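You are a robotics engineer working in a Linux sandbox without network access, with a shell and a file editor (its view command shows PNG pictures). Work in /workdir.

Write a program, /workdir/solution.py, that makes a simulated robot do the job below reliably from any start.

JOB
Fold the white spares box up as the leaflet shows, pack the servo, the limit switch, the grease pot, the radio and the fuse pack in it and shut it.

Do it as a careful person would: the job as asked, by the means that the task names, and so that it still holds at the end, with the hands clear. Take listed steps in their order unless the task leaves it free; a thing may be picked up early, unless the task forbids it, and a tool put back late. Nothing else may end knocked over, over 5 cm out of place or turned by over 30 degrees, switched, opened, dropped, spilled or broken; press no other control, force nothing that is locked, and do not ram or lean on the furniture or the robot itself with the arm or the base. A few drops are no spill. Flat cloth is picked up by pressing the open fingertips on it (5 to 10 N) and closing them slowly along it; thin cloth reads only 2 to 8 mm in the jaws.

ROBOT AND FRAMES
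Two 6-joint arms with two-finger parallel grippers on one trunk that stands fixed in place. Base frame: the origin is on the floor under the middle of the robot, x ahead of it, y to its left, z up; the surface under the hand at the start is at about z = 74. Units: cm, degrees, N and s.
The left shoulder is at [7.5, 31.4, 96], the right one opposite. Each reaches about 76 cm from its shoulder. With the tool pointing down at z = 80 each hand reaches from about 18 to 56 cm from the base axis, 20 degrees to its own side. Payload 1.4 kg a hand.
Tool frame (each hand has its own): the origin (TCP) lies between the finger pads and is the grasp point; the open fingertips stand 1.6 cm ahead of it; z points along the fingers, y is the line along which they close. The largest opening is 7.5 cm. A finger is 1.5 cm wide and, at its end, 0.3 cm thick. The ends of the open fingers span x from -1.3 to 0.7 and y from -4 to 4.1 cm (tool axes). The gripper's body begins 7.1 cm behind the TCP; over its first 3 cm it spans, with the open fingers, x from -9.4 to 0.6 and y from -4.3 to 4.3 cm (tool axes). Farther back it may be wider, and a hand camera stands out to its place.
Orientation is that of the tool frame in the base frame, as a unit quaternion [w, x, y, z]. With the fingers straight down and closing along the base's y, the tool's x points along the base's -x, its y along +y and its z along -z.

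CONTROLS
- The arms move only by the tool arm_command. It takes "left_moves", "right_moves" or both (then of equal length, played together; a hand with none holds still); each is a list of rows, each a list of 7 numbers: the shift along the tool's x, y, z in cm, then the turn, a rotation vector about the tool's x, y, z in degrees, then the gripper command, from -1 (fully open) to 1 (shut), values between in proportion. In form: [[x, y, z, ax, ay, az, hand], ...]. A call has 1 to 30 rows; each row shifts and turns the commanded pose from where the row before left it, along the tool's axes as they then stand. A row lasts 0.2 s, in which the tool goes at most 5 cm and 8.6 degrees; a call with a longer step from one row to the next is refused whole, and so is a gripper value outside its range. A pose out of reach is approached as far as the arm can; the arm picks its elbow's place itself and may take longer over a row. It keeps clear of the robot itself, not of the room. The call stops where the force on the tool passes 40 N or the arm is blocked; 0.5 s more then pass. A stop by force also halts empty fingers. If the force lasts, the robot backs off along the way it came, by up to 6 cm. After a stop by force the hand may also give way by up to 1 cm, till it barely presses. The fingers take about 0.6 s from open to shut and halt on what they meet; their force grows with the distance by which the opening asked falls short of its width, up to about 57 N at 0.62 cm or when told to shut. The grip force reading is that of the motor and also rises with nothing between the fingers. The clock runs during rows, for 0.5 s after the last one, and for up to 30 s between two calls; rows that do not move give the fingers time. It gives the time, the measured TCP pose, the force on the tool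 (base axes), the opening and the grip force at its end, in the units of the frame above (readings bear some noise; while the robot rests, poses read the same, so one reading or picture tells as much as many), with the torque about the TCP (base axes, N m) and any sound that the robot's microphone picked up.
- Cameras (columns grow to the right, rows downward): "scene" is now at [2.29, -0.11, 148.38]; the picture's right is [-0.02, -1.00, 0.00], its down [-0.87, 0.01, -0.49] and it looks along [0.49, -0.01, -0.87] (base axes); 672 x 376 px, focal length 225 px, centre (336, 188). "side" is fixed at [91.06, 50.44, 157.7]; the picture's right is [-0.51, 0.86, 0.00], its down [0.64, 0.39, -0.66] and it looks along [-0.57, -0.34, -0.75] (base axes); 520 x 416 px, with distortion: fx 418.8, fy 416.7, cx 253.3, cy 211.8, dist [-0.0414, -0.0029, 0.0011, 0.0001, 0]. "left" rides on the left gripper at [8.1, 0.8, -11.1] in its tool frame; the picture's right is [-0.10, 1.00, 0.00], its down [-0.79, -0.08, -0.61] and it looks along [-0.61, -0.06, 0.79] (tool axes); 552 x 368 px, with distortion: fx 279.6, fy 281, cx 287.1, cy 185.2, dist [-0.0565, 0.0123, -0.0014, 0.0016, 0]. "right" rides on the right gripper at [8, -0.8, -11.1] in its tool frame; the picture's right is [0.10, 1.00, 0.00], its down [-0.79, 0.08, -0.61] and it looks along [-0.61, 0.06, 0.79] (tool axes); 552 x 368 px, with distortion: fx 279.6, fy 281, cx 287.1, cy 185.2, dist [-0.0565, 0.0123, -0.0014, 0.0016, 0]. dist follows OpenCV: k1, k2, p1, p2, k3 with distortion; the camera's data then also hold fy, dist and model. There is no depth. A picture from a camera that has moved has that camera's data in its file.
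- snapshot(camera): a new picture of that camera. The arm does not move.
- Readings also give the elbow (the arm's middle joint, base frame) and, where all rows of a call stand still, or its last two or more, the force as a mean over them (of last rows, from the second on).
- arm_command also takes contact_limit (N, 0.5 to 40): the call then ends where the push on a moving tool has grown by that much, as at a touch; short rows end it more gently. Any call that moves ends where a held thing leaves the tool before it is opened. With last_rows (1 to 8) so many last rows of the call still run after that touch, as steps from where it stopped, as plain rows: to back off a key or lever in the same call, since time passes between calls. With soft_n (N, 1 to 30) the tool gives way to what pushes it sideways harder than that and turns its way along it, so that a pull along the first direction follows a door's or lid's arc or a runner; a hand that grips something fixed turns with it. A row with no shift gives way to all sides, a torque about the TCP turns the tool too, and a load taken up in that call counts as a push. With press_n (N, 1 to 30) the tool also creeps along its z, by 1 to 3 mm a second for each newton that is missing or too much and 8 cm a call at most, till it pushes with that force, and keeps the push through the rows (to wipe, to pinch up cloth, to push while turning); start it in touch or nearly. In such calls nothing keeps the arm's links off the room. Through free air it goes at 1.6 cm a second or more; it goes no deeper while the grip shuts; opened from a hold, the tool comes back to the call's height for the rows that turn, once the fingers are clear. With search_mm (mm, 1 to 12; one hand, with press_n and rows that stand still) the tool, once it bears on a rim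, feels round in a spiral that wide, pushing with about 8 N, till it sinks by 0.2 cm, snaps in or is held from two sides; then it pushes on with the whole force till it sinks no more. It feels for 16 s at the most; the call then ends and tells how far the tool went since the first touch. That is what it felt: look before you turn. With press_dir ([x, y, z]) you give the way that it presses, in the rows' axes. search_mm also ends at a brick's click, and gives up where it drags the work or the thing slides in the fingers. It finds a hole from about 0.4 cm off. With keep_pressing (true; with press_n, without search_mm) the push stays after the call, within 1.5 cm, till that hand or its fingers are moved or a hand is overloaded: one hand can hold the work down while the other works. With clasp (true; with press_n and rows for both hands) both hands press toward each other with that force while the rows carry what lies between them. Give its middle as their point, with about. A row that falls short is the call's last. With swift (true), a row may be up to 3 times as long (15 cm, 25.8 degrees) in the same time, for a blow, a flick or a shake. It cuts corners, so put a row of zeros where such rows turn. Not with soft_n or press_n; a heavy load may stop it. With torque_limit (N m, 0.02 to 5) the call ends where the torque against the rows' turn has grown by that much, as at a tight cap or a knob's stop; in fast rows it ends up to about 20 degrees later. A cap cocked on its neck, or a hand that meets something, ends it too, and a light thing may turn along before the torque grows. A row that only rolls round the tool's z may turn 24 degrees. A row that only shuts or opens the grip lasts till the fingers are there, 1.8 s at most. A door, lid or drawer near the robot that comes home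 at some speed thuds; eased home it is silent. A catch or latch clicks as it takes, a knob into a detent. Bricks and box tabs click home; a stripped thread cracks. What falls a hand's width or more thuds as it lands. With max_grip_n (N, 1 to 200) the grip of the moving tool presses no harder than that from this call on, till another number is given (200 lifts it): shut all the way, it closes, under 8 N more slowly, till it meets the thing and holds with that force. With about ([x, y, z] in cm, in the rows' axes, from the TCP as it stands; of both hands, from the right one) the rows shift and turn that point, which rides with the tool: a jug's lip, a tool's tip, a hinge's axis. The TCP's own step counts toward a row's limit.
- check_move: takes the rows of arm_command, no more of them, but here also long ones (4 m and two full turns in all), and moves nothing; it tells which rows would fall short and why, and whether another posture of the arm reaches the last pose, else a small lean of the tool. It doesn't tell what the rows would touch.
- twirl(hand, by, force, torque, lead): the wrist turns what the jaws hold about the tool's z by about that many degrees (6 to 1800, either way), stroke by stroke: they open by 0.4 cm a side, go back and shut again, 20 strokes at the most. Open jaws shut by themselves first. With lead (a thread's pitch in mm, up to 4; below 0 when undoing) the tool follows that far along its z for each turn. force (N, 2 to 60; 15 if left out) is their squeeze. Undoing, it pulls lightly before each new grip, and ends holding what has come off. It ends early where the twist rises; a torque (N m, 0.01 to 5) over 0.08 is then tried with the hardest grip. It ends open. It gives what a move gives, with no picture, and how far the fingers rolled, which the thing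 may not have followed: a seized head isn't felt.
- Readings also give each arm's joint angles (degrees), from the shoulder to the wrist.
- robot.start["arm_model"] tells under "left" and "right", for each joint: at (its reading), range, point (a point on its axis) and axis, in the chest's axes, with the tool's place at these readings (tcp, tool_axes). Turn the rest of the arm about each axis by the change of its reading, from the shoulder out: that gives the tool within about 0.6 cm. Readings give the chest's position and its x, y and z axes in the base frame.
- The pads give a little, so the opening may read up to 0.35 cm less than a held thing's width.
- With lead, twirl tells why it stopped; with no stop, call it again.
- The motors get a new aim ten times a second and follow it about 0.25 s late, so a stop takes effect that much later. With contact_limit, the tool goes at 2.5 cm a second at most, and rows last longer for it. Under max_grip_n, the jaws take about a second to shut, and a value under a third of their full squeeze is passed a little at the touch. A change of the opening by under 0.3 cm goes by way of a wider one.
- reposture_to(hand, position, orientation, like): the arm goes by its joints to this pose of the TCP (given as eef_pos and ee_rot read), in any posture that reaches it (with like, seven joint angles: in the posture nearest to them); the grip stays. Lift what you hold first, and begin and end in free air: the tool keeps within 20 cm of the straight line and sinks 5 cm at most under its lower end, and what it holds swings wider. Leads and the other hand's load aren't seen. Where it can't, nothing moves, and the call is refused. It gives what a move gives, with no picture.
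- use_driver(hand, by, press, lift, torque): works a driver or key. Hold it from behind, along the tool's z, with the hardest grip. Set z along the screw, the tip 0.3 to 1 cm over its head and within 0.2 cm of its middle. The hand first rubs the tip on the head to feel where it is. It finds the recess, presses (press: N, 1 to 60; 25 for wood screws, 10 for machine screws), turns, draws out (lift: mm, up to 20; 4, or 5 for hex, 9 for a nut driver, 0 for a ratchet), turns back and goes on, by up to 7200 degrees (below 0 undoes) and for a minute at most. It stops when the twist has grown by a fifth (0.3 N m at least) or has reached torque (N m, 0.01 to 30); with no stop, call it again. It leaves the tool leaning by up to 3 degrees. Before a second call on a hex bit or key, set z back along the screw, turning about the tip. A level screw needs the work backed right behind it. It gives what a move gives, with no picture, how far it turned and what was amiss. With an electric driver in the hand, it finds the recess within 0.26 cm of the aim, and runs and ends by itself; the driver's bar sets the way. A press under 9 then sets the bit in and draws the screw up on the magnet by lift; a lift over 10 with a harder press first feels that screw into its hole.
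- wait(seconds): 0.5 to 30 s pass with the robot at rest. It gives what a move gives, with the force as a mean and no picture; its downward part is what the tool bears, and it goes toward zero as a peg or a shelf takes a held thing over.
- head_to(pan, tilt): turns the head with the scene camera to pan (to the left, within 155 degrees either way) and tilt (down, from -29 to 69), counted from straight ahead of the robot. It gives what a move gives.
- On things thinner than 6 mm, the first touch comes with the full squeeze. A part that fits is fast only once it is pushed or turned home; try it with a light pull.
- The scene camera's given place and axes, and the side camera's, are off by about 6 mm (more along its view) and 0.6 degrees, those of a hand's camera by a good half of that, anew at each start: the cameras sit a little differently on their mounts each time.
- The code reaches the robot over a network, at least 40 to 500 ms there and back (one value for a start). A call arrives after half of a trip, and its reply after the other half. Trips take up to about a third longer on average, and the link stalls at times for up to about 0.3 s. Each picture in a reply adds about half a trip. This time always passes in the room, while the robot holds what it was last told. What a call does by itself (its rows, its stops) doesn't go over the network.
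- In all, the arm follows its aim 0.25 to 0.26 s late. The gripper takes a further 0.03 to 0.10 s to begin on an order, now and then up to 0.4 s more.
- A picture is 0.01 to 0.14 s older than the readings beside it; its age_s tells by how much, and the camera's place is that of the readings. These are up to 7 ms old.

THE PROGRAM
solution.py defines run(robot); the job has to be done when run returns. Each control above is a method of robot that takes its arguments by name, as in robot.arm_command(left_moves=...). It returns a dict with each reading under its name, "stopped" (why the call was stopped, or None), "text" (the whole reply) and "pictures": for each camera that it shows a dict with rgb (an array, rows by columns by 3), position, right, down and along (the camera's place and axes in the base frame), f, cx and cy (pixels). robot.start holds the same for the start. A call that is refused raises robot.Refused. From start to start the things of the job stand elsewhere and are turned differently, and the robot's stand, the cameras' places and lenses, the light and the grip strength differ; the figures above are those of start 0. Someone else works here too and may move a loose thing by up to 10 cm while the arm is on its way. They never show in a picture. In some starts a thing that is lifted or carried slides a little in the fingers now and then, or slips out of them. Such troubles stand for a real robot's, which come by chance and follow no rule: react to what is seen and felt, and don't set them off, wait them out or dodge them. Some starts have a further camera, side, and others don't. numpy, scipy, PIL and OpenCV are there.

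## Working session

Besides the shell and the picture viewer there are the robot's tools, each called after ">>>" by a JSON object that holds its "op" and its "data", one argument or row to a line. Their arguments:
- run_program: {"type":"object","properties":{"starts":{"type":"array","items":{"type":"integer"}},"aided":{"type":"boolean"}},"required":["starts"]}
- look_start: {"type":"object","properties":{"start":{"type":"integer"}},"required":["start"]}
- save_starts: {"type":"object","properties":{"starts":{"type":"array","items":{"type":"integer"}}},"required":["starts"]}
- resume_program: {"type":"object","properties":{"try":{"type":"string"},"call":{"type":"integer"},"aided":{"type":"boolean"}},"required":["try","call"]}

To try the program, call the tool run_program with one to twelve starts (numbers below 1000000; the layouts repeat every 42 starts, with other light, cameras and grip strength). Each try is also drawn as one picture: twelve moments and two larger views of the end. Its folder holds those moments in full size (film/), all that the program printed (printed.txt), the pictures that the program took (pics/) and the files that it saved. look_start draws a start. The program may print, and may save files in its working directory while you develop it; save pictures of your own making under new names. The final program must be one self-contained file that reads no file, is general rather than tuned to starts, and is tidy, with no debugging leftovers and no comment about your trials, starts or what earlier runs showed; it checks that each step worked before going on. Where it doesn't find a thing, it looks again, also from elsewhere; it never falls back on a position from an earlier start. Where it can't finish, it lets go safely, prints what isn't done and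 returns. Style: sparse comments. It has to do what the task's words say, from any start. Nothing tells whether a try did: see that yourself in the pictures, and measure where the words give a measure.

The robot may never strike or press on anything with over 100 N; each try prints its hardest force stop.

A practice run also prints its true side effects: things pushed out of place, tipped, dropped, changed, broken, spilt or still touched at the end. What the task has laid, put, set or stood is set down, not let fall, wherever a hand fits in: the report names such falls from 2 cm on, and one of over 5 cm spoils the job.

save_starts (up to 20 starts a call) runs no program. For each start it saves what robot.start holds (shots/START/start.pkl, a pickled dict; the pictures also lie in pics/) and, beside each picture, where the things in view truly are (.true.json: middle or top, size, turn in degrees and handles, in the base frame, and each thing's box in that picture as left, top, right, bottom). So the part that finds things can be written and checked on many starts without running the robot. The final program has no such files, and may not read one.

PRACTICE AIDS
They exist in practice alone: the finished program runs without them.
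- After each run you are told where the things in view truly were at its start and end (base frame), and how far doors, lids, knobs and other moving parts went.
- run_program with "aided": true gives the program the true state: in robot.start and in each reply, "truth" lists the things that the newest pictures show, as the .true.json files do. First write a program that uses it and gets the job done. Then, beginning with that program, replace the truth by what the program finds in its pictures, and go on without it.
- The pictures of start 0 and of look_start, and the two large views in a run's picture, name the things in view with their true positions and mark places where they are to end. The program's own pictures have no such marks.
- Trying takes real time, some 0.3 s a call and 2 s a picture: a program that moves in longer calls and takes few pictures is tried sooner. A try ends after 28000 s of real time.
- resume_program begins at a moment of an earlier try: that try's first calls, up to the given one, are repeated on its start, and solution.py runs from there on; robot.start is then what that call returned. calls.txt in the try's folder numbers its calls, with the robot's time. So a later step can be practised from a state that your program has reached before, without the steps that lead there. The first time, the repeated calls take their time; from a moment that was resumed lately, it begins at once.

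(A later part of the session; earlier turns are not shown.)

```bash
cd /workdir && ls && wc -l src/*.py exp/h.py && cat src/folds.py
```

```text
__pycache__
b
b2
ev.py
exp
fit0.py
lg
lib0.py
lk.py
log.txt
mont.py
off.py
old
pics
pl.py
runs
shots
show
solution.py
src
start0
trace.txt
v
  194 src/base.py
   82 src/bench.py
   81 src/calib.py
  351 src/folds.py
  109 src/model.py
  267 src/motion.py
  120 src/plan.py
   53 src/scene.py
  189 src/track.py
  104 exp/h.py
 1550 total


LEVEL = -2.5  # the roll that puts one fingertip on the card and the other on the table
SPOTS = {'side': (-6, 0, 6), 'wing': (-2, 0, 2), 'flap': (-4, 0, 4), 'roll': (-2, 0, 2), 'fron': (-3, 0, 3)}


def crease_frames(name, angles):
    """Hinge frames at the places along a flap where a hand may work."""
    return [hinge_frame(name, angles) @ shift(0, y + {'wing+': 1.2, 'wing-': -1.2}.get(name, 0), 0) for y in SPOTS[name[:4]]]


def about_crease(H, degrees):
    """The turn that folds the panel of this hinge frame on by so many degrees."""
    return turn_about(apply(H, (0, 0, CARD / 2)), -H[:3, 1] * degrees)


def jaw_pose(frame, inner, outer, y, side, pitch):
    """The pose and opening that put the two fingertips at these (x, z) of a frame."""
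    (a, b), (c, d) = inner, outer
    return hand_pose(frame, ((a + c) / 2, y, (b + d) / 2), side, bearing(d - b, c - a), pitch), float(np.hypot(c - a, d - b))


def rolled(way, anchor, roll, width):
    """The hand's pose in the box frame with one fingertip on the card, anchor cm inside the crease."""
    return hand_pose(way.H, (-anchor, 0, CARD), way.side, roll, way.pitch, at=TIP - vec(0, way.side * width / 2, 0))


def tip_loads(way, outer):
    """The push of each fingertip, when the one outside the flap bears this share."""
    return vec(1 - outer, outer)[::way.side] * 26


def sweeping_ways(name, angles):
    """One fingertip bears on the card inside a flap, while the hand rolls about it and the other one lifts the flap."""
    length, angle = panel_length(name), np.clip(angles[name], 0, 90)
    outer = length * cos(angle) + 0.4 + 0.7 * sin(angle)
    anchor = 1.25 if name == 'roll' else min(7.4 - outer, length + 1.3)
    tops = (43,) if name == 'roll' else (42, 33) if angle < 50 else (35,)
    ways = []
    for H, side, pitch, top in itertools.product(crease_frames(name, angles), (1, -1), (-12, 0, 12, 24), tops):
        way = Way(abs(pitch) / (5 if angle < 8 else 12) + (tops[0] - top) / 4, [], 6.0, family(name), apply(H, (-anchor, 0, 0)),
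                  H=H, side=side, pitch=pitch, top=top, anchor=anchor, span=anchor + outer, length=length, angle=angle)
        start = rolled(way, anchor, 0, way.span)
        way.poses = np.array([shift(0, 0, length * sin(angle) + 2) @ start, start, rolled(way, anchor, top / 2, way.span - 1),
                              rolled(way, anchor, top, 4)])
        ways.append(way)
    return ways


def ear_ways(name, angles, most):
    H, angle = hinge_frame(name, angles), angles[name]
    up, out = H[:3, 1] * np.sign(H[2, 1]), H[:3, 0] * cos(angle) + H[:3, 2] * sin(angle)
    F = pose(np.array([np.cross(out, up), out, up]).T, apply(H, (0, 0, CARD / 2)))
    ways = []
    for side, pitch in itertools.product((1, -1), (-15, 0, 12, 24, 33)):
        grip = hand_pose(F, (0, 3.2, 0.5), side, 0, pitch)
        poses = [grip, shift(0, 0, 3) @ grip] + [about_crease(H, t - angle) @ grip for t in np.linspace(angle, most, 6)]
        ways.append(Way(abs(pitch) / 12, poses, 2.5, [name, PANELS[name][0]], H=H))
    return ways


def drawing_ways(angles, move):
    """The hand takes a wall that stands, or else bears on the floor with both fingertips."""
    ways = []
    for name in standing_walls(angles):
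        for H, side, pitch in itertools.product(crease_frames(name, angles), (1, -1), (-12, 0, 12, 24, 33)):
            T = about_crease(H, angles[name] - 90) @ hand_pose(H, (0, 0, 2.8), side, 0, pitch)
            lifted = [shift(0, 0, 3) @ T, move @ shift(0, 0, 4.5) @ T]
            ways.append(Way(abs(pitch) / 12, [T, move @ T] + lifted, 3.0, family(name), fixed=[0, 2]))
    for u, v, twist, pitch in itertools.product((-4, 0, 4), (1, 5), range(0, 360, 30), (0, 15, 28)) if not ways else ():
        T = hand_pose(np.eye(4), (u, v, CARD), 1, 0, pitch, twist)
        ways.append(Way(pitch / 12 + abs(u) / 4, [T, move @ T, shift(0, 0, 3) @ T], 7.5, fixed=[0, 2]))
    return ways


def holding_ways(arm):
    """Shut jaws bear on the floor, leaning away from the front."""
    H = hinge_frame('front')
    ways = []
    for x, y, side, pitch in itertools.product((-14, -15.5), (-3, 0, 3), (1, -1), (0, 14, 26)):
        T = hand_pose(H, (x, y, CARD), side, 26, pitch)
        ways.append(Way(pitch / 12 + abs(y) / 6 + (x + 16) / 2, [T, shift(0, 0, 7) @ T], 0.0, only=arm, bears=T[:3, 3]))
    return ways


def carried(grip, front, lean):
    """Where a hand that holds the upright roll-over goes, to raise the front wall and lean the roll-over inward."""
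    inner = NAMES.index('inner')
    return panel_poses({'front': front, 'roll': 90 + lean - front})[inner] @ inv(panel_poses({'roll': 90})[inner]) @ grip


def lifting_ways(arm, angles):
    ways = []
    for H, side, pitch in itertools.product(crease_frames('roll', {}), (1, -1), (-12, 0, 12, 24)):
        poses = [hand_pose(H, tip, side, 0, pitch) for tip in ((2.5, 0, 0.4), (2.5, 0, 3.5), (0, 0, 2.7))]
        poses += [shift(0, 0, up) @ carried(poses[2], front, 0) for front, up in ((50, 0), (100, 0), (100, 4))]
        ways.append(Way(abs(pitch) / 12, poses, 3.0, family('front'), H[:3, 3], only=arm, H=H, side=side, pitch=pitch))
    return ways


def tucking_tips():
    """The (x, z) of the fingertip that folds the roll-over down, and of the one that backs the front wall."""
    tips = [((8, 6.9), (9, 6.9)), ((0, 6.9), (6, 3)), ((-2.9, 6.8), (2.8, 2.7)), ((-3.2, 6.5), (0.9, 3.3))]
    for a in range(79, 172, 7):
        x, z = -0.2 - 3.3 * sin(a), 5.4 + 3.3 * cos(a)
        tips.append(((x, z), (0.6 if a < 120 else 0.35, np.clip(z - 0.5, 2.2, 3.2))))
    return tips + [((-0.95, 2.7), (0.2, 2.7))]


def tucking_ways(arm):
    """The jaws fold the roll-over down near one end; then the hand leans along the wall and its body bears on the top."""
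    H = hinge_frame('front')
    ways = []
    for side, pitch in itertools.product((1, -1), (-24, -12, 0, 12, 24)):
        path = [jaw_pose(H, *tips, 4.5 * side, side, pitch) for tips in tucking_tips()]
        seat = hand_pose(H, (-0.35, 4.5 * side, 3.3), side, 0, -30)
        poses = [path[k][0] for k in (0, 1, 2, 3, 8, -1)] + [seat, shift(0, 0, 3) @ path[0][0], shift(0, 0, 5) @ seat]
        ways.append(Way(abs(pitch) / 12, poses, 4.2, NAMES, only=arm, path=path, seat=seat))
    return ways


class Folder(Planner):
    def height(self):
        """A height over the table that clears the box and the parts."""
        return max(4.0, 2 + footprint(self.angles)[:, 2].max())

    def approach(self, arm, goal, above, width, **options):
        """Brings a hand down to the goal from above, after taking the other one out of the way."""
        other = self.other(arm)
        if apart(other.goal, self.rest_pose(other))[0] > 5 and not other.busy:
            self.park(other)
        self.travel({arm: shift(0, 0, above) @ goal}, self.height(), width)
        self.go(arm, goal, speed=4, **options)
        self.settle(arm)

    def lift_off(self, arm, cm):
        """Takes the load off a hand that bears down, and raises it."""
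        rows = self.track(arm, [shift(0, 0, 0.02 * arm.load.sum()) @ arm.goal], 10, rest=2, load=(0, 0))
        arm.load = np.zeros(2)
        self.play({arm: rows + self.track(arm, [shift(0, 0, cm + 0.5) @ arm.goal], 10)[1:]}, max_grip_n=200)

    def slide_box(self, goal):
        """Draws the box over the table, as far toward the goal as one hand reaches."""
        for share in (1, 0.6, 0.3):
            end = blend(self.B, goal, share)
            ways = drawing_ways(self.angles, inv(self.B) @ end)
            way = self.best([w for w in ways if w.clearance(self.angles) > 0.7])
            if way:
                break
        else:
            raise Trouble('the box could not be moved')
        arm, start = way.arm, self.B @ way.poses[0]
        if way.touches:
            self.approach(arm, start, 3, 3.0)
            self.jaws(arm, 0, rest=4, max_grip_n=200)
        else:
            self.approach(arm, shift(0, 0, 0.4) @ start, 1.5, OPEN)
            self.press(arm, (4, 4), 0.4)
        touch, move = arm.now, end @ inv(self.B)
        self.go(arm, move @ arm.goal, speed=5)
        miss = (move @ touch - arm.now)[:3, 3]
        self.go(arm, shift(miss[0], miss[1], 0) @ arm.goal, speed=3)
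        moved = arm.now @ inv(touch) @ self.B
        self.B = planar(*moved[:2, 3], yaw_of(moved), TABLE)
        if way.touches:
            self.let_go(arm)
        else:
            arm.goal = shift(*(arm.now[:2, 3] - arm.goal[:2, 3]), 0) @ arm.goal
            self.lift_off(arm, 5)
        self.look(arm, slide=2.5)

    def set_down(self, way):
        """Puts the fingertips on either side of a flap's edge and bears down."""
        start = self.B @ rolled(way, way.anchor, LEVEL, way.span)
        self.approach(way.arm, shift(0, 0, 0.45) @ start, way.length * sin(way.angle) + 1.2, way.span)
        self.press(way.arm, tip_loads(way, 0.3 * (way.angle < 8)), 0.45)
        way.sunk = way.level = (start - way.arm.goal)[2, 3]
        way.origin = 0.0
        way.origin = self.inside(way) - way.anchor

    def inside(self, way):
        """How far inside the crease the inner fingertip stands."""
        return -apply(inv(self.B @ way.H) @ way.arm.now, TIP - vec(0, way.side * way.arm.width / 2, 0))[0] - way.origin

    def roll_to(self, way, roll, width, jaws=None, outer=0.0, pull=0.3, **options):
        """Rolls the hand about its inner fingertip, and keeps that one's push up."""
        way.sunk += 0.7 * self.sinking(way.arm)
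        goal = shift(0, 0, -way.sunk) @ self.B @ rolled(way, way.anchor + pull, roll, width)
        return self.go(way.arm, (goal, jaws or width), speed=2.5, load=tip_loads(way, outer), **options)

    def roll_up(self, way):
        """Rolls the hand while its jaws press on the flap's edge. Returns the roll, and the flap's angle beyond it."""
        arm, inside, held = way.arm, self.inside(way), (0, 0)
        for roll in np.linspace(LEVEL, way.top, 5):
            steep = np.degrees(np.arcsin(min(sin(way.angle) + inside / way.length * sin(roll - LEVEL), sin(79))))
            width = inside * cos(roll) + way.length * cos(steep)
            first = roll == LEVEL
            stopped = self.roll_to(way, roll, width, max(width - 1.2, inside * cos(roll) + 0.85), 0.18 * (first and way.angle < 8),
                                   rest=4 * first, max_grip_n=12 if roll + way.angle < 15 or steep > 52 else 8)
            if stopped or way.angle < 8 and arm.squeeze < 1.5:
                return roll, held[0] + held[1] - roll
            if first and way.angle < 8:
                way.origin += self.inside(way) - (arm.width - way.length)
                inside = self.inside(way)
            held = roll, steep
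        felt = np.degrees(np.arccos(np.clip((arm.width - self.inside(way) * cos(roll)) / way.length, -1, 1)))
        return roll, felt if felt > 64 else min(steep, felt + 8)

    def roll_back(self, way, roll, width, end=LEVEL, share=1.0):
        """Opens the jaws and rolls back, with this share of the push left."""
        steps = ((roll, way.arm.width + 0.5, way.sunk), ((roll + end) / 2, width, (way.sunk + way.level) / 2), (end, width, way.level))
        goals = [(shift(0, 0, 0.52 * (1 - share) - sunk) @ self.B @ rolled(way, way.anchor, r, w), w) for r, w, sunk in steps]
        way.sunk = way.level
        self.go(way.arm, *goals, speed=7, rest=1, load=share * tip_loads(way, 0.3 * (way.angle < 8)))

    def lay_over(self, way, roll, most):
        """Takes the outer fingertip round the crease, as far as the flap's edge clears the inner finger."""
        inside = self.inside(way)
        radius = min(0.75 * way.length, inside * sin(way.top))
        for angle in np.arange(roll + 85, most + 12, 12).clip(0, most) if inside > 2.6 else ():
            turned = about_crease(np.eye(4), angle)
            tip, edge = (apply(turned, (r, 0, z))[[0, 2]] + (inside, -CARD) for r, z in ((radius, 0), (way.length, CARD)))
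            if edge @ tip < 0:
                break
            roll = bearing(tip[1], tip[0])
            self.roll_to(way, roll, np.linalg.norm(tip), pull=0.8, max_grip_n=30)
        return roll

    def sweep(self, way, most):
        """Works a flap up pass by pass, lays it over to most degrees and keeps it there, so that the fold sets."""
        self.set_down(way)
        for passes in range(4):
            roll, steep = self.roll_up(way)
            print('pass', np.array([way.angle, roll, steep, way.anchor, self.inside(way)]))
            if steep > 64 or passes == 3:
                break
            way.angle = max(way.angle, 0.7 * (roll + steep) - 16)
            self.roll_back(way, roll, min(way.anchor + way.length * cos(way.angle) + 0.6, OPEN))
        if steep > 64:
            roll = self.lay_over(way, roll, most)
        self.take(self.robot.wait(seconds=5))
        self.roll_back(way, roll, min(way.anchor + 4.5, OPEN), 5, 0.5)
        self.lift_off(way.arm, way.length + 1)

    def stand_up(self, way, length, angle, rise=0.0):
        """Takes a half raised flap between the jaws, which set it upright as they shut."""
        arm, H = way.arm, self.B @ way.H
        depth = min(length * sin(angle) - 0.25, 2.4)
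        low = length * sin(angle) + CARD / 2 - depth
        ends = length * cos(angle), low * cos(angle) / sin(angle)
        outer = max(ends) + (0.7 if angle < 45 else 1.3)
        inner = min(ends) - 1.3 if angle > 30 else -0.5
        self.approach(arm, hand_pose(H, ((outer + inner) / 2, 0, low), way.side, 0, way.pitch), depth + 1, outer - inner)
        self.jaws(arm, 0, rest=3, max_grip_n=9)
        tips = [((length - depth / sin(a) / 2) * cos(a), 0, (length + rise) * sin(a) + CARD / 2 - depth)
                for a in np.linspace(angle, 90, 5)[1:]]
        self.go(arm, *[hand_pose(H, tip, way.side, 0, way.pitch) for tip in tips], speed=2.5, max_grip_n=22)
        self.jaws(arm, 0, rest=2, max_grip_n=200)
        return arm.squeeze > 10 and 0.1 < arm.width < 0.4

    def bend(self, arm, H, start, most, end, dwell):
        """Turns the held flap about its crease to most, lets the fold set, comes back to end and lets go."""
        H, held = self.B @ H, arm.goal

        def arc(a, b):
            return [about_crease(H, t - start) @ held for t in np.linspace(a, b, int(abs(b - a) / 7) + 2)[1:]]

        self.go(arm, *arc(start, most), speed=7)
        if dwell:
            self.take(self.robot.wait(seconds=dwell))
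        self.go(arm, *arc(most, end), speed=7)
        self.let_go(arm)

    def fold_ear(self, name, most, dwell, later=()):
        way = self.choose(ear_ways(name, self.angles, most), later=later)
        self.approach(way.arm, self.B @ way.poses[0], 3, 3.0)
        self.jaws(way.arm, 0, rest=4, max_grip_n=200)
        self.bend(way.arm, way.H, self.angles[name], most, 0.58 * most, dwell)
        return self.look(way.arm, changed={name: (-10, 120)}, slide=2.5)

    def raise_flap(self, name, most, enough):
        """Folds up a flap that lies on the table, till it rests at enough degrees."""
        for _ in range(6):
            if self.angles[name] >= enough:
                return
            way = self.choose(sweeping_ways(name, self.angles), later=[sweeping_ways(name, {**self.angles, name: 75})])
            self.sweep(way, most)
            self.look(way.arm, changed={name: (0, 105)})
        raise Trouble(f'the {name} did not fold up')

    def prise_roll(self, later=()):
        way = self.choose(sweeping_ways('roll', self.angles), later=later)
        self.set_down(way)
        self.roll_back(way, self.roll_up(way)[0], way.span, share=0.5)
        self.lift_off(way.arm, 3.5)
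        self.look(way.arm, changed={'roll': (0, 50)})

    def let_go(self, arm, width=2.5, rise=4.5):
        self.jaws(arm, width, rest=2)
        self.go(arm, shift(0, 0, rise) @ arm.goal)

    def front_arm(self):
        return self.arms[int(self.B[1, 1] > 0)]

    def hold_down(self, way, force=14):
        self.approach(way.arm, shift(0, 0, 0.4) @ self.B @ way.poses[0], 1.5, 0.0)
        self.press(way.arm, (force / 2, force / 2), 0.4)
        way.arm.busy = True

    def release(self, arm):
        self.lift_off(arm, 7)
        arm.busy = False

    def lift_front(self, way):
        """Sets the roll-over upright and draws the front wall up by it."""
        arm = way.arm
        if self.stand_up(way, panel_length('roll'), self.angles['roll'], 0.5):
            grip = inv(self.B) @ arm.goal
            for part in ((0, 25, 50), (50, 75, 100)):
                self.go(arm, *[self.B @ carried(grip, a, 0) for a in np.linspace(part[0], part[-1], 6)[1:]], speed=5)
            self.take(self.robot.wait(seconds=4))
        self.let_go(arm, 4.0, 4)
        self.look(arm, changed={'front': (0, 80), 'roll': (0, 80)})

    def tuck_roll(self, way):
        """Folds the roll-over down over the ears and presses its tabs into their slots. Tells whether they clicked."""
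        arm, path = way.arm, [(self.B @ T, width) for T, width in way.path]
        self.heard = ''
        self.approach(arm, path[0][0], 2, path[0][1])
        self.go(arm, *path[1:4], speed=4, max_grip_n=200)
        self.settle(arm)
        for goal in path[4:]:
            self.go(arm, goal, speed=3)
            for _ in range(4):
                if max(arm.force[2], arm.squeeze) < 19:
                    break
                self.take(self.robot.wait(seconds=3))
        self.go(arm, (self.B @ way.seat, 1.2), speed=5)
        self.settle(arm)
        self.jaws(arm, 0, rest=6, max_grip_n=10)
        down = [float(x) for x in -arm.read[2, :3]]
        for _ in range(3):
            clicked = 'click' in self.heard
            self.go(arm, rest=24, press_n=30, press_dir=down)
            arm.start_afresh()
            if clicked:
                break
        self.let_go(arm, 3.0, 7)
        if 'click' in self.heard:
            self.angles.update({'front': 90, 'roll': 180, 'side+': 89, 'side-': 89, 'front ear+': 90, 'front ear-': 90})
        return 'click' in self.heard
```

```bash
cd /workdir && cat src/base.py src/model.py src/motion.py
```

```text
"""Folds the white spares box from its flat blank, packs five parts in it and shuts it."""
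import functools
import itertools
import re

import cv2
import numpy as np
from scipy import ndimage
from scipy.optimize import least_squares
from scipy.spatial.transform import Rotation

HANDS = ('left', 'right')
TABLE = 74.0
DOWN = np.diag([-1.0, 1.0, -1.0])


class Trouble(Exception):
    """A step that could not be done."""


def vec(*a):
    return np.array(a, float)


def unit(v):
    return np.asarray(v, float) / np.linalg.norm(v)


def cos(degrees):
    return np.cos(np.radians(degrees))


def sin(degrees):
    return np.sin(np.radians(degrees))


def bearing(y, x):
    return np.degrees(np.arctan2(y, x))


def wrap(degrees, period=360):
    return (degrees + period / 2) % period - period / 2


def rot(v):
    """The matrix of a rotation vector in degrees."""
    return cv2.Rodrigues(np.radians(np.asarray(v, float)))[0]


def unrot(R):
    return np.degrees(Rotation.from_matrix(R).as_rotvec())


def pose(R=None, p=(0, 0, 0)):
    T = np.eye(4)
    if R is not None:
        T[:3, :3] = R
    T[:3, 3] = p
    return T


def shift(x, y, z):
    return pose(None, (x, y, z))


def planar(x, y, yaw, z=0.0):
    return pose(rot((0, 0, yaw)), (x, y, z))


def yaw_of(T):
    return bearing(T[1, 0], T[0, 0])


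def nudge(x):
    return pose(rot(x[:3]), x[3:6])


def inv(T):
    return pose(T[:3, :3].T, -T[:3, :3].T @ T[:3, 3])


def apply(T, X):
    return np.asarray(X, float) @ T[:3, :3].T + T[:3, 3]


def turn_about(point, v):
    R = rot(v)
    return pose(R, np.asarray(point, float) - R @ point)


def blend(A, B, s):
    return pose(A[:3, :3] @ rot(s * unrot(A[:3, :3].T @ B[:3, :3])), A[:3, 3] + s * (B[:3, 3] - A[:3, 3]))


def apart(A, B):
    """The distance and the angle between two poses."""
    return np.linalg.norm(B[:3, 3] - A[:3, 3]), np.linalg.norm(unrot(A[:3, :3].T @ B[:3, :3]))


class Chain:
    """The kinematics of an arm: an upright joint, three parallel ones and a two-joint wrist."""

    def __init__(self, model, chest):
        self.used = [i for i, a in enumerate(model['axis']) if np.linalg.norm(a) > 0.5]
        self.at = np.array(model['at'], float)[self.used]
        self.lo, self.hi = np.array(model['range'], float)[self.used].T
        self.points = apply(chest, np.array(model['point'])[self.used])
        self.axes = np.array([chest[:3, :3] @ unit(model['axis'][i]) for i in self.used])
        self.tool = chest @ pose(Rotation.from_matrix(np.array(model['tool_axes']).T).as_matrix(), model['tcp'])
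        normal, bend, roll = self.axes[[1, 4, 5]]
        self.square = self.at.copy()
        self.square[4] += wrap(bearing(-normal @ roll, normal @ np.cross(bend, roll)), 180)
        T, points, axes = self.frames(self.square)
        wrist = points[5] + axes[5] * ((points[4] - points[5]) @ axes[5])
        self.wrist = apply(inv(T), wrist)
        self.heading = bearing(-axes[1][0], axes[1][1])
        back = rot((0, 0, -self.heading))
        self.plane = [complex(*(back @ (p - points[0]))[[0, 2]]) for p in (*points[1:4], wrist)]
        self.basis = Rotation.from_matrix(back @ np.array([axes[1], axes[4], np.cross(axes[1], axes[4])]).T).as_matrix()
        self.roll_sign = np.sign(axes[5] @ np.cross(axes[1], axes[4]))
        self.rest = (back @ T[:3, :3]).T @ self.basis

    def frames(self, q):
        T, points, axes = np.eye(4), [], []
        for p, a, d in zip(self.points, self.axes, q - self.at):
            points.append(apply(T, p))
            axes.append(T[:3, :3] @ a)
            T = T @ turn_about(p, a * d)
        return T @ self.tool, np.array(points), np.array(axes)

    def forward(self, q):
        return self.frames(q)[0]

    def inverse(self, T):
        """Joint angles for an array of tool poses, and the room in degrees that is left to the nearest limit."""
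        R = T[..., :3, :3]
        W = T[..., :3, 3] + R @ self.wrist - self.points[0]
        heading = bearing(W[..., 1], W[..., 0])
        c, s = cos(heading)[..., None], sin(heading)[..., None]
        M = np.stack([c * R[..., 0, :] + s * R[..., 1, :], c * R[..., 1, :] - s * R[..., 0, :], R[..., 2, :]], -2)
        M = self.basis.T @ M @ self.rest
        pitch = bearing(-M[..., 1, 2], M[..., 2, 2])
        bend = np.degrees(np.arcsin(np.clip(M[..., 0, 2], -1, 1)))
        roll = bearing(-M[..., 0, 1], M[..., 0, 0]) * self.roll_sign
        shoulder, elbow, hand, wrist = self.plane
        span = np.hypot(W[..., 0], W[..., 1]) + 1j * W[..., 2] - shoulder
        span = span - (wrist - hand) * np.exp(-1j * np.radians(pitch))
        a, b, d = abs(elbow - shoulder), abs(hand - elbow), np.abs(span)
        upper = np.angle(span) + np.arccos(np.clip((a * a + d * d - b * b) / (2 * a * d), -1, 1))
        lower = np.angle(span - a * np.exp(1j * upper))
        first = wrap(np.degrees(np.angle(elbow - shoulder) - upper))
        second = wrap(np.degrees(np.angle(hand - elbow) - lower))
        turn = wrap(heading - self.heading) * np.sign(self.axes[0][2])
        q = wrap(self.square + np.stack([turn, first, second - first, pitch - second, bend, roll], -1))
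        return q, np.minimum(np.minimum(q - self.lo, self.hi - q).min(-1), 5 * (a + b - 0.6 - d))


class Picture:
    def __init__(self, data):
        self.rgb = np.asarray(data['rgb'])
        self.K = np.array([[data['f'], 0, data['cx']], [0, data.get('fy', data['f']), data['cy']], [0, 0, 1.0]])
        self.dist = np.array(data.get('dist', np.zeros(5)), float)
        R = Rotation.from_matrix(np.array([data['right'], data['down'], data['along']]).T).as_matrix()
        self.given = pose(R, data['position'])
        self.T = self.given
        self.balls = []

    def pixels(self, C):
        """The pixels of points in the camera's frame."""
        z = np.maximum(C[..., 2], 0.5)
        x, y = C[..., 0] / z, C[..., 1] / z
        k1, k2, p1, p2 = self.dist[:4]
        r = np.minimum(x * x + y * y, 2.5)
        g = 1 + r * (k1 + k2 * r)
        u = x * g + 2 * p1 * x * y + p2 * (r + 2 * x * x)
        v = y * g + 2 * p2 * x * y + p1 * (r + 2 * y * y)
        return np.stack([self.K[0, 0] * u + self.K[0, 2], self.K[1, 1] * v + self.K[1, 2]], -1)

    def project(self, X, T=None):
        return self.pixels(apply(inv(self.T if T is None else T), X))

    def on_plane(self, uv, z):
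        n = cv2.undistortPoints(np.array(uv, float).reshape(-1, 1, 2), self.K, self.dist).reshape(-1, 2)
        d = np.c_[n, np.ones(len(n))] @ self.T[:3, :3].T
        return self.T[:3, 3] + d * ((z - self.T[2, 3]) / np.minimum(d[:, 2], -1e-3))[:, None]

    def from_above(self, xs, ys, z):
        """The level plane at height z on a grid (rows along x, columns along y), and where it is in view."""
        X = np.stack([*np.meshgrid(xs, ys, indexing='ij'), np.full((len(xs), len(ys)), z)], -1)
        C = apply(inv(self.T), X)
        uv = self.pixels(C).astype(np.float32)
        h, w = self.rgb.shape[:2]
        seen = (C[..., 2] > 1) & (uv > 0).all(-1) & (uv < (w - 1, h - 1)).all(-1)
        return cv2.remap(self.rgb, uv, None, cv2.INTER_LINEAR).astype(np.float32), seen


CARD = 0.28
WALL = 4.92
SIDES = {'+': 1, '-': -1}


def both(points):
    return points + [(-u, v) for u, v in points[::-1]]


def blank_panels():
    """For each panel of the flat blank: its parent, the middle of its crease, the way outward and its outline.

    The box frame lies on the table under the middle of the floor, with v toward the lid and u across.
    """
    panels = {
        'floor': (None, (0, 0), (0, 1), both([(8.65, -9.15), (8.65, 9.15)])),
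        'front': ('floor', (0, -9.15), (0, -1), both([(8.65, -9.15), (8.65, -14.07)])),
        'roll': ('front', (0, -14.07), (0, -1), both([(8.3, -14.07), (8.3, -14.75)])),
        'inner': ('roll', (0, -14.75), (0, -1),
                  both([(8.3, -14.75), (8.3, -19.3), (6.5, -19.3), (6.3, -19.6), (3.1, -19.6), (2.9, -19.3)])),
        'back': ('floor', (0, 9.15), (0, 1), both([(8.65, 9.15), (8.65, 14.04)])),
        'lid': ('back', (0, 14.04), (0, 1), both([(8.2, 14.04), (8.2, 31.35)])),
        'flap': ('lid', (0, 31.35), (0, 1), both([(7.8, 31.35), (6.7, 35.4)]))}
    for c, s in SIDES.items():
        for name, parent, crease, out, outline in (
                ('side', 'floor', (8.65, 0), (1, 0), [(8.65, -8.8), (13.57, -8.8), (13.57, 8.8), (8.65, 8.8)]),
                ('front ear', 'side' + c, (11.1, -8.8), (0, -1),
                 [(8.9, -8.8), (13.3, -8.8), (13.3, -12.8), (12.3, -14.7), (8.9, -14.7)]),
                ('back ear', 'side' + c, (11.1, 8.8), (0, 1),
                 [(8.9, 8.8), (13.3, 8.8), (13.3, 12.5), (12.3, 14.4), (8.9, 14.4)]),
                ('wing', 'lid', (8.2, 23), (1, 0),
                 [(8.2, 14.65), (9.4, 15.15), (10.6, 16.3), (11.6, 17.7), (12.4, 19.2), (12.4, 29.2), (8.2, 30.65)])):
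            panels[name + c] = (parent, (s * crease[0], crease[1]), (s * out[0], out[1]),
                                [(s * u, v) for u, v in outline])
    return panels


PANELS = blank_panels()
NAMES = list(PANELS)
HINGES = [name for name in NAMES if name not in ('floor', 'inner')]
SLOTS = [[(s * 2.85, -8.62), (s * 6.55, -8.62), (s * 6.55, -8.17), (s * 2.85, -8.17)] for s in (1, -1)]


def panel_poses(angles):
    """Where each panel's flat coordinates lie in the box frame. The roll-over's two creases share its angle."""
    poses = {'floor': np.eye(4)}
    for name in NAMES[1:]:
        parent, crease, (a, b), _ = PANELS[name]
        angle = angles.get('roll', 0) / 2 if name in ('roll', 'inner') else angles.get(name, 0)
        poses[name] = poses[parent] @ turn_about(vec(*crease, CARD / 2), vec(b, -a, 0) * angle)
    return np.array([poses[n] for n in NAMES])


def family(name):
    return [name] + [m for n in NAMES if PANELS[n][0] == name for m in family(n)]


def rim_points(step=0.45):
    """Points along all outlines: panel, place, way outward and the panel beyond (-1 at a cut edge)."""
    outlines = [np.array(PANELS[n][3], np.float32) for n in NAMES]
    found = []
    for i, outline, hole in [(i, o, False) for i, o in enumerate(outlines)] + [(0, np.float32(s), True) for s in SLOTS]:
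        for a, b in zip(outline, np.roll(outline, -1, 0)):
            length = np.linalg.norm(b - a)
            if length < 0.8:
                continue
            out = vec(b[1] - a[1], a[0] - b[0]) / length
            if (cv2.pointPolygonTest(outline, tuple(map(float, (a + b) / 2 + 0.05 * out)), False) > 0) != hole:
                out = -out
            n = max(1, int(length / step))
            for s in (np.arange(n) + 0.5) / n:
                p = a + s * (b - a)
                beyond = [j for j, o in enumerate(outlines)
                          if j != i and cv2.pointPolygonTest(o, tuple(map(float, p + 0.05 * out)), False) > 0]
                found.append((i, (*p, CARD / 2), (*out, 0), beyond[0] if beyond else -1))
    return [np.array(column) for column in zip(*found)]


RIM_PANEL, RIM_PLACE, RIM_OUT, RIM_BEYOND = rim_points()
HULLS = [cv2.convexHull(np.array(PANELS[n][3], np.float32), clockwise=False)[:, 0].astype(float) for n in NAMES]


def hidden(points, owner, eye, poses):
    """Which points of the box frame some panel hides from the eye."""
    result = np.zeros(len(points), bool)
    for i, (T, hull) in enumerate(zip(poses, HULLS)):
        P, E = apply(inv(T), points), apply(inv(T), eye)
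        a, b = P[:, 2] - CARD / 2, E[2] - CARD / 2
        crosses = (a * b < 0) & (owner != i)
        if crosses.any():
            X = P[crosses, :2] + (E[:2] - P[crosses, :2]) * (a / (a - b + 1e-12))[crosses, None]
            along = np.roll(hull, -1, 0) - hull
            along /= np.linalg.norm(along, axis=1)[:, None]
            D = X[:, None] - hull
            result[crosses] |= (along[:, 0] * D[..., 1] - along[:, 1] * D[..., 0] > -0.15).all(1)
    return result


def hinge_frame(name, angles=None):
    """A frame on a panel's crease, fixed to its parent: x is the way outward when flat, z the parent's inner side."""
    parent, crease, (a, b), _ = PANELS[name]
    return panel_poses(angles or {})[NAMES.index(parent)] @ planar(*crease, bearing(b, a)) @ shift(0.34 * (name == 'roll'), 0, 0)


def panel_length(name):
    _, crease, out, outline = PANELS[name]
    return 4.89 if name == 'roll' else float(((np.array(outline) - crease) @ out).max())


TIP = vec(0.2, 0, 1.52)
OPEN = 7.5
STIFFNESS = vec(470, 620, 450, 60, 24, 21)  # of the joints, in N cm a degree


def hand_pieces(width):
    """The corners of the hand's convex pieces in the tool frame: two fingers, body, camera and wrist."""
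    w = width / 2
    finger = [(0.6, w, 1.6), (-0.3, w + 0.3, 1.6), (0.6, w + 1, -1.4), (-3.2, w + 0.6, -1.4), (-8.5, w + 1.6, -5.5),
              (0.6, w + 1.6, -5.5), (0.6, w, -7), (-8.5, w, -7)]
    halves = [[(-9.4, 5.2, -7.1), (0.6, 5.2, -7.1), (-9.4, 5.2, -10), (0.6, 5.2, -10), (-8, 3, -14), (-0.8, 3, -14)],
              [(0.6, 1.5, -12), (6, 2.6, -9), (10.3, 2.6, -10), (9, 2.6, -14)],
              [(-8, 3, -14), (-0.8, 3, -14), (-8, 4, -27), (-0.8, 4, -27)]]
    mirror = vec(1, -1, 1)
    return [np.array(finger), finger * mirror] + [np.r_[half, half * mirror] for half in halves]


def hand_points(width):
    return np.concatenate(hand_pieces(width))


@functools.lru_cache(None)
def hand_cloud(width):
    """Points all over the hand, and which of them belong to the fingers."""
    clouds = []
    for corners in hand_pieces(width):
        P = np.concatenate([np.linspace(a, b, int(np.linalg.norm(b - a)) + 2) for a, b in itertools.combinations(corners, 2)])
        P = np.r_[corners, P]
        clouds.append(np.r_[corners, P[np.unique(np.floor(P / 2), axis=0, return_index=True)[1]]])
    cloud = np.concatenate(clouds)
    return cloud, np.arange(len(cloud)) < len(clouds[0]) + len(clouds[1])


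def spread(poses, points):
    """The points carried by each of an array of poses."""
    return points @ np.swapaxes(poses[..., :3, :3], -1, -2) + poses[..., None, :3, 3]


def hand_pose(frame, tip, side, roll=0.0, pitch=0.0, twist=0.0, at=TIP):
    """A tool pose in some frame: the jaws close along its x and the camera is toward side times its y.

    roll leans the hand's body toward -x and pitch leans it toward the camera; twist turns it all about the upright.
    """
    R = rot((0, 0, twist)) @ rot((0, -roll, 0)) @ rot((-side * pitch, 0, 0)) @ rot((0, 0, 90 * side)) @ rot((180, 0, 0))
    return frame @ pose(R, np.asarray(tip, float) - R @ at)


def reading(reply, hand):
    w, x, y, z = reply[hand + '_ee_rot']
    return pose(Rotation.from_quat([x, y, z, w]).as_matrix(), reply[hand + '_eef_pos'])


class Arm:
    """One arm. goal and now are true poses; aim and read are what the robot takes them for."""

    def __init__(self, hand, start):
        self.hand = hand
        self.side = 1 if hand == 'left' else -1
        self.chain = Chain(start['arm_model'][hand], pose(np.array(start['chest axes']).T, start['chest position']))
        self.offsets = np.zeros(6)
        self.mount_error = np.eye(4)
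        self.update(start)
        self.start_afresh()
        self.opening = OPEN
        self.busy = False

    def update(self, reply):
        self.read = reading(reply, self.hand)
        self.joints = reply[self.hand + '_joint angles']
        self.q = np.array(self.joints)[self.chain.used]
        self.width = reply[self.hand + '_width']
        self.squeeze = reply[self.hand + '_gripper_force']
        self.force = np.array(reply[self.hand + '_wrist_force'])

    def start_afresh(self):
        self.aim, self.goal, self.trim, self.load = self.read, self.now, np.zeros(3), np.zeros(2)
        self.unsure = True

    def correction(self, q, offsets):
        return self.chain.forward(q + offsets) @ inv(self.chain.forward(q))

    @property
    def now(self):
        return self.correction(self.q, self.offsets) @ self.read

    def command(self):
        """The aim that brings the hand to its goal while the two fingertips bear down with their load."""
        q = self.chain.inverse(self.goal)[0]
        _, points, axes = self.chain.frames(q)
        tips = apply(self.goal, TIP + np.outer((-1, 1), (0, self.opening / 2, 0)))
        torque = sum((np.cross(tip - points, (0, 0, load)) * axes).sum(1) for tip, load in zip(tips, self.load))
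        return shift(*self.trim) @ self.correction(q, -self.offsets - torque / STIFFNESS) @ self.goal

    def rows(self, track):
        rows = []
        for self.goal, self.opening, self.load in track:
            step = inv(self.aim) @ self.command()
            move, turn = step[:3, 3], unrot(step[:3, :3])
            move = move * min(1, 4.95 / (np.linalg.norm(move) + 1e-9))
            turn = turn * min(1, 8.55 / (np.linalg.norm(turn) + 1e-9))
            self.aim = self.aim @ pose(rot(turn), move)
            rows.append([float(x) for x in (*move, *turn, np.clip(1 - 2 * self.opening / OPEN, -1, 1))])
        return rows

    def balls(self):
        """Balls (x, y, z, radius) that fill the arm from shoulder to wrist."""
        joints = self.chain.frames(self.q + self.offsets)[1][1:5]
        return [(*p, 4.5) for a, b in zip(joints, joints[1:]) for p in np.linspace(a, b, 12)]

    def room(self, poses, width=OPEN):
        """For each pose, the degrees left to the nearest limit; below 0 where the robot's own body is in the way."""
        q, room = self.chain.inverse(poses)
        room = np.minimum(room, self.chain.hi[3] - q[..., 3] + self.offsets[3])
        P = spread(poses, hand_points(width))
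        trunk = np.maximum(P[..., 0] - 16.5, P[..., 2] - 93).min(-1)
        shoulder = (np.linalg.norm(P[..., :2] - self.chain.points[0, :2], axis=-1) - 11).min(-1)
        return np.minimum(room, 4 * np.minimum(trunk, shoulder))


class Rig:
    """Both arms and the cameras."""

    def __init__(self, robot):
        self.robot = robot
        self.arms = [Arm(h, robot.start) for h in HANDS]
        self.scene_error = np.eye(4)
        self.heard = ''

    def other(self, arm):
        return self.arms[self.arms[0] is arm]

    def take(self, reply):
        for arm in self.arms:
            arm.update(reply)
        self.heard += reply.get('heard') or ''
        return reply

    def play(self, tracks, carrying=False, **options):
        """Runs lists of (true pose, opening, load), one entry a row. Returns why it ended early, or None."""
        n = max(len(t) for t in tracks.values())
        tracks = {arm: t + [t[-1]] * (n - len(t)) for arm, t in tracks.items()}
        first, repeats = 0, 2
        while first < n:
            moves = {arm.hand + '_moves': arm.rows(track[first:first + 30]) for arm, track in tracks.items()}
            reply = self.take(self.robot.arm_command(**moves, **options))
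            trouble = reply['stopped']
            for arm in self.arms:
                short = [line for line in reply['text'].split('\n') if line.startswith(arm.hand + ' hand')]
                if reply['stopped'] or short and (np.array(apart(arm.aim, arm.read)) > (2, 5)).any():
                    arm.start_afresh()
                    trouble = trouble or short[0]
                arm.unsure |= bool(short)
            lost = re.search(r'row (\d+).*held thing left', trouble or '')
            if trouble and (carrying or not lost):
                return trouble
            repeats -= bool(lost)
            first += int(lost.group(1)) - (repeats >= 0) if lost else 30
        return None

    def track(self, arm, goals, speed, width=None, rest=0, load=None):
        """Rows through the goals at speed cm a second, the opening going evenly to each (pose, opening)."""
        rows, A, w = [], arm.goal, arm.opening if width is None else width
        for goal in goals:
            B, w1 = goal if isinstance(goal, tuple) else (goal, w)
            cm, degrees = apart(A, B)
            n = max(1, int(np.ceil(max(5 * cm / speed, degrees / min(7.5, speed)) - 0.05)))
            rows += [(blend(A, B, i / n), w + (w1 - w) * i / n) for i in range(1, n + 1)]
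            A, w = B, w1
        rows += [(A, w)] * rest
        loads = np.linspace(arm.load, arm.load if load is None else load, len(rows) + 1)[1:]
        return [(*row, share) for row, share in zip(rows, loads)]

    def go(self, arm, *goals, speed=10.0, width=None, rest=0, load=None, **options):
        return self.play({arm: self.track(arm, goals, speed, width, rest, load)}, **options)

    def jaws(self, arm, width, rest=3, **options):
        return self.go(arm, width=width, rest=rest, **options)

    def settle(self, arm, within=0.12):
        """Trims the aim till the hand stands where it was sent."""
        for _ in range(3):
            miss = apply(arm.goal, TIP) - apply(arm.now, TIP)
            if np.abs(miss).max() < within:
                break
            arm.trim = np.clip(arm.trim + 0.9 * miss, -1.2, 1.2)
            self.go(arm, rest=1)

    def press(self, arm, load, gap=0.0):
        """Lowers the hand by the gap that is left, and makes its two fingertips bear down with these forces."""
        load = np.array(load, float)
        if gap:
            self.go(arm, shift(0, 0, -gap - 0.15) @ arm.goal, speed=2.5)
        self.go(arm, shift(0, 0, -0.02 * (load - arm.load).sum()) @ arm.goal, load=load, rest=3)
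        for _ in range(3):
            if abs(self.sinking(arm)) < 0.14 or self.go(arm, shift(0, 0, -self.sinking(arm)) @ arm.goal, speed=2.5):
                break

    def sinking(self, arm):
        """How much deeper a hand has to go to bear down with its load."""
        return float(np.clip((arm.load.sum() - arm.force[2]) / 22, -0.3, 0.3))

    def route(self, arm, goal, height, width):
        """Rows up to where all of the hand is above height, over by the joints, and down to the goal."""
        def raised(T, extra=0.0):
            lift = max(0, TABLE + height + extra - apply(T, hand_points(OPEN))[:, 2].min())
            T = shift(0, 0, lift) @ T
            inward = unit(np.r_[arm.chain.points[0, :2] - T[:2, 3], 0])
            for back in np.arange(0, 12, 0.5):
                if arm.chain.inverse(shift(*back * inward) @ T)[1] > 2.5:
                    break
            return shift(*back * inward) @ T

        for extra in (0, 2, 4, 7):
            A, B = raised(arm.goal, extra), raised(goal, extra)
            qa, qb = arm.chain.inverse(np.array([A, B]))[0]
            n = int(np.ceil(max(apart(A, B)[0] / 1.5, np.abs(qb - qa).max() / 3, 1)))
            way = [arm.chain.forward(qa + (qb - qa) * i / n) for i in range(1, n + 1)]
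            if min(apply(T, hand_points(OPEN))[:, 2].min() for T in way) > TABLE + height - 1:
                break
        kept = [A]
        for T, after in zip(way, way[1:]):
            cm, degrees = apart(kept[-1], after)
            if cm > 4.2 or degrees > 7.5:
                kept.append(T)
        rows = self.track(arm, [A], 14)
        n = int(np.ceil(apart(B, goal)[0] / 2.2)) + 1
        way = kept[1:] + [blend(B, goal, 1 - (1 - i / n) ** 1.6) for i in range(n + 1)]
        return rows + [(T, arm.opening if width is None else width, np.zeros(2)) for T in way]

    def pin_aim(self, arm):
        """Rows are steps from the commanded pose; after a stop this makes that pose known again."""
        arm.start_afresh()
        x, y, z, w = map(float, Rotation.from_matrix(arm.aim[:3, :3]).as_quat())
        try:
            self.take(self.robot.reposture_to(hand=arm.hand, position=arm.aim[:3, 3].tolist(), orientation=[w, x, y, z],
                                              like=list(arm.joints)))
            arm.unsure = False
        except self.robot.Refused as e:
            print('REFUSED', e)

    def travel(self, goals, height, width=None):
        """Takes each arm to its goal over everything that is lower than height."""
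        for _ in range(3):
            for arm in goals:
                arm.trim = np.zeros(3)
                if arm.unsure:
                    self.pin_aim(arm)
            self.play({arm: self.route(arm, goal, height, width) for arm, goal in goals.items()})
            goals = {arm: goal for arm, goal in goals.items() if (np.array(apart(arm.now, goal)) > (1.8, 5)).any()}
            if not goals:
                return
            for arm in goals:
                arm.start_afresh()
        raise Trouble('a hand did not get where it was sent')

    def picture(self, arm=None):
        """A picture from an arm's camera or else from the head's, with its pose corrected."""
        name = arm.hand if arm else 'scene'
        picture = Picture(self.robot.snapshot(camera=name)['pictures'][name])
        if arm:
            picture.T = arm.correction(arm.q, arm.offsets) @ picture.given @ arm.mount_error
        else:
            picture.T = picture.given @ self.scene_error
        picture.balls = [ball for other in self.arms if other is not arm for ball in other.balls()]
        return picture
```

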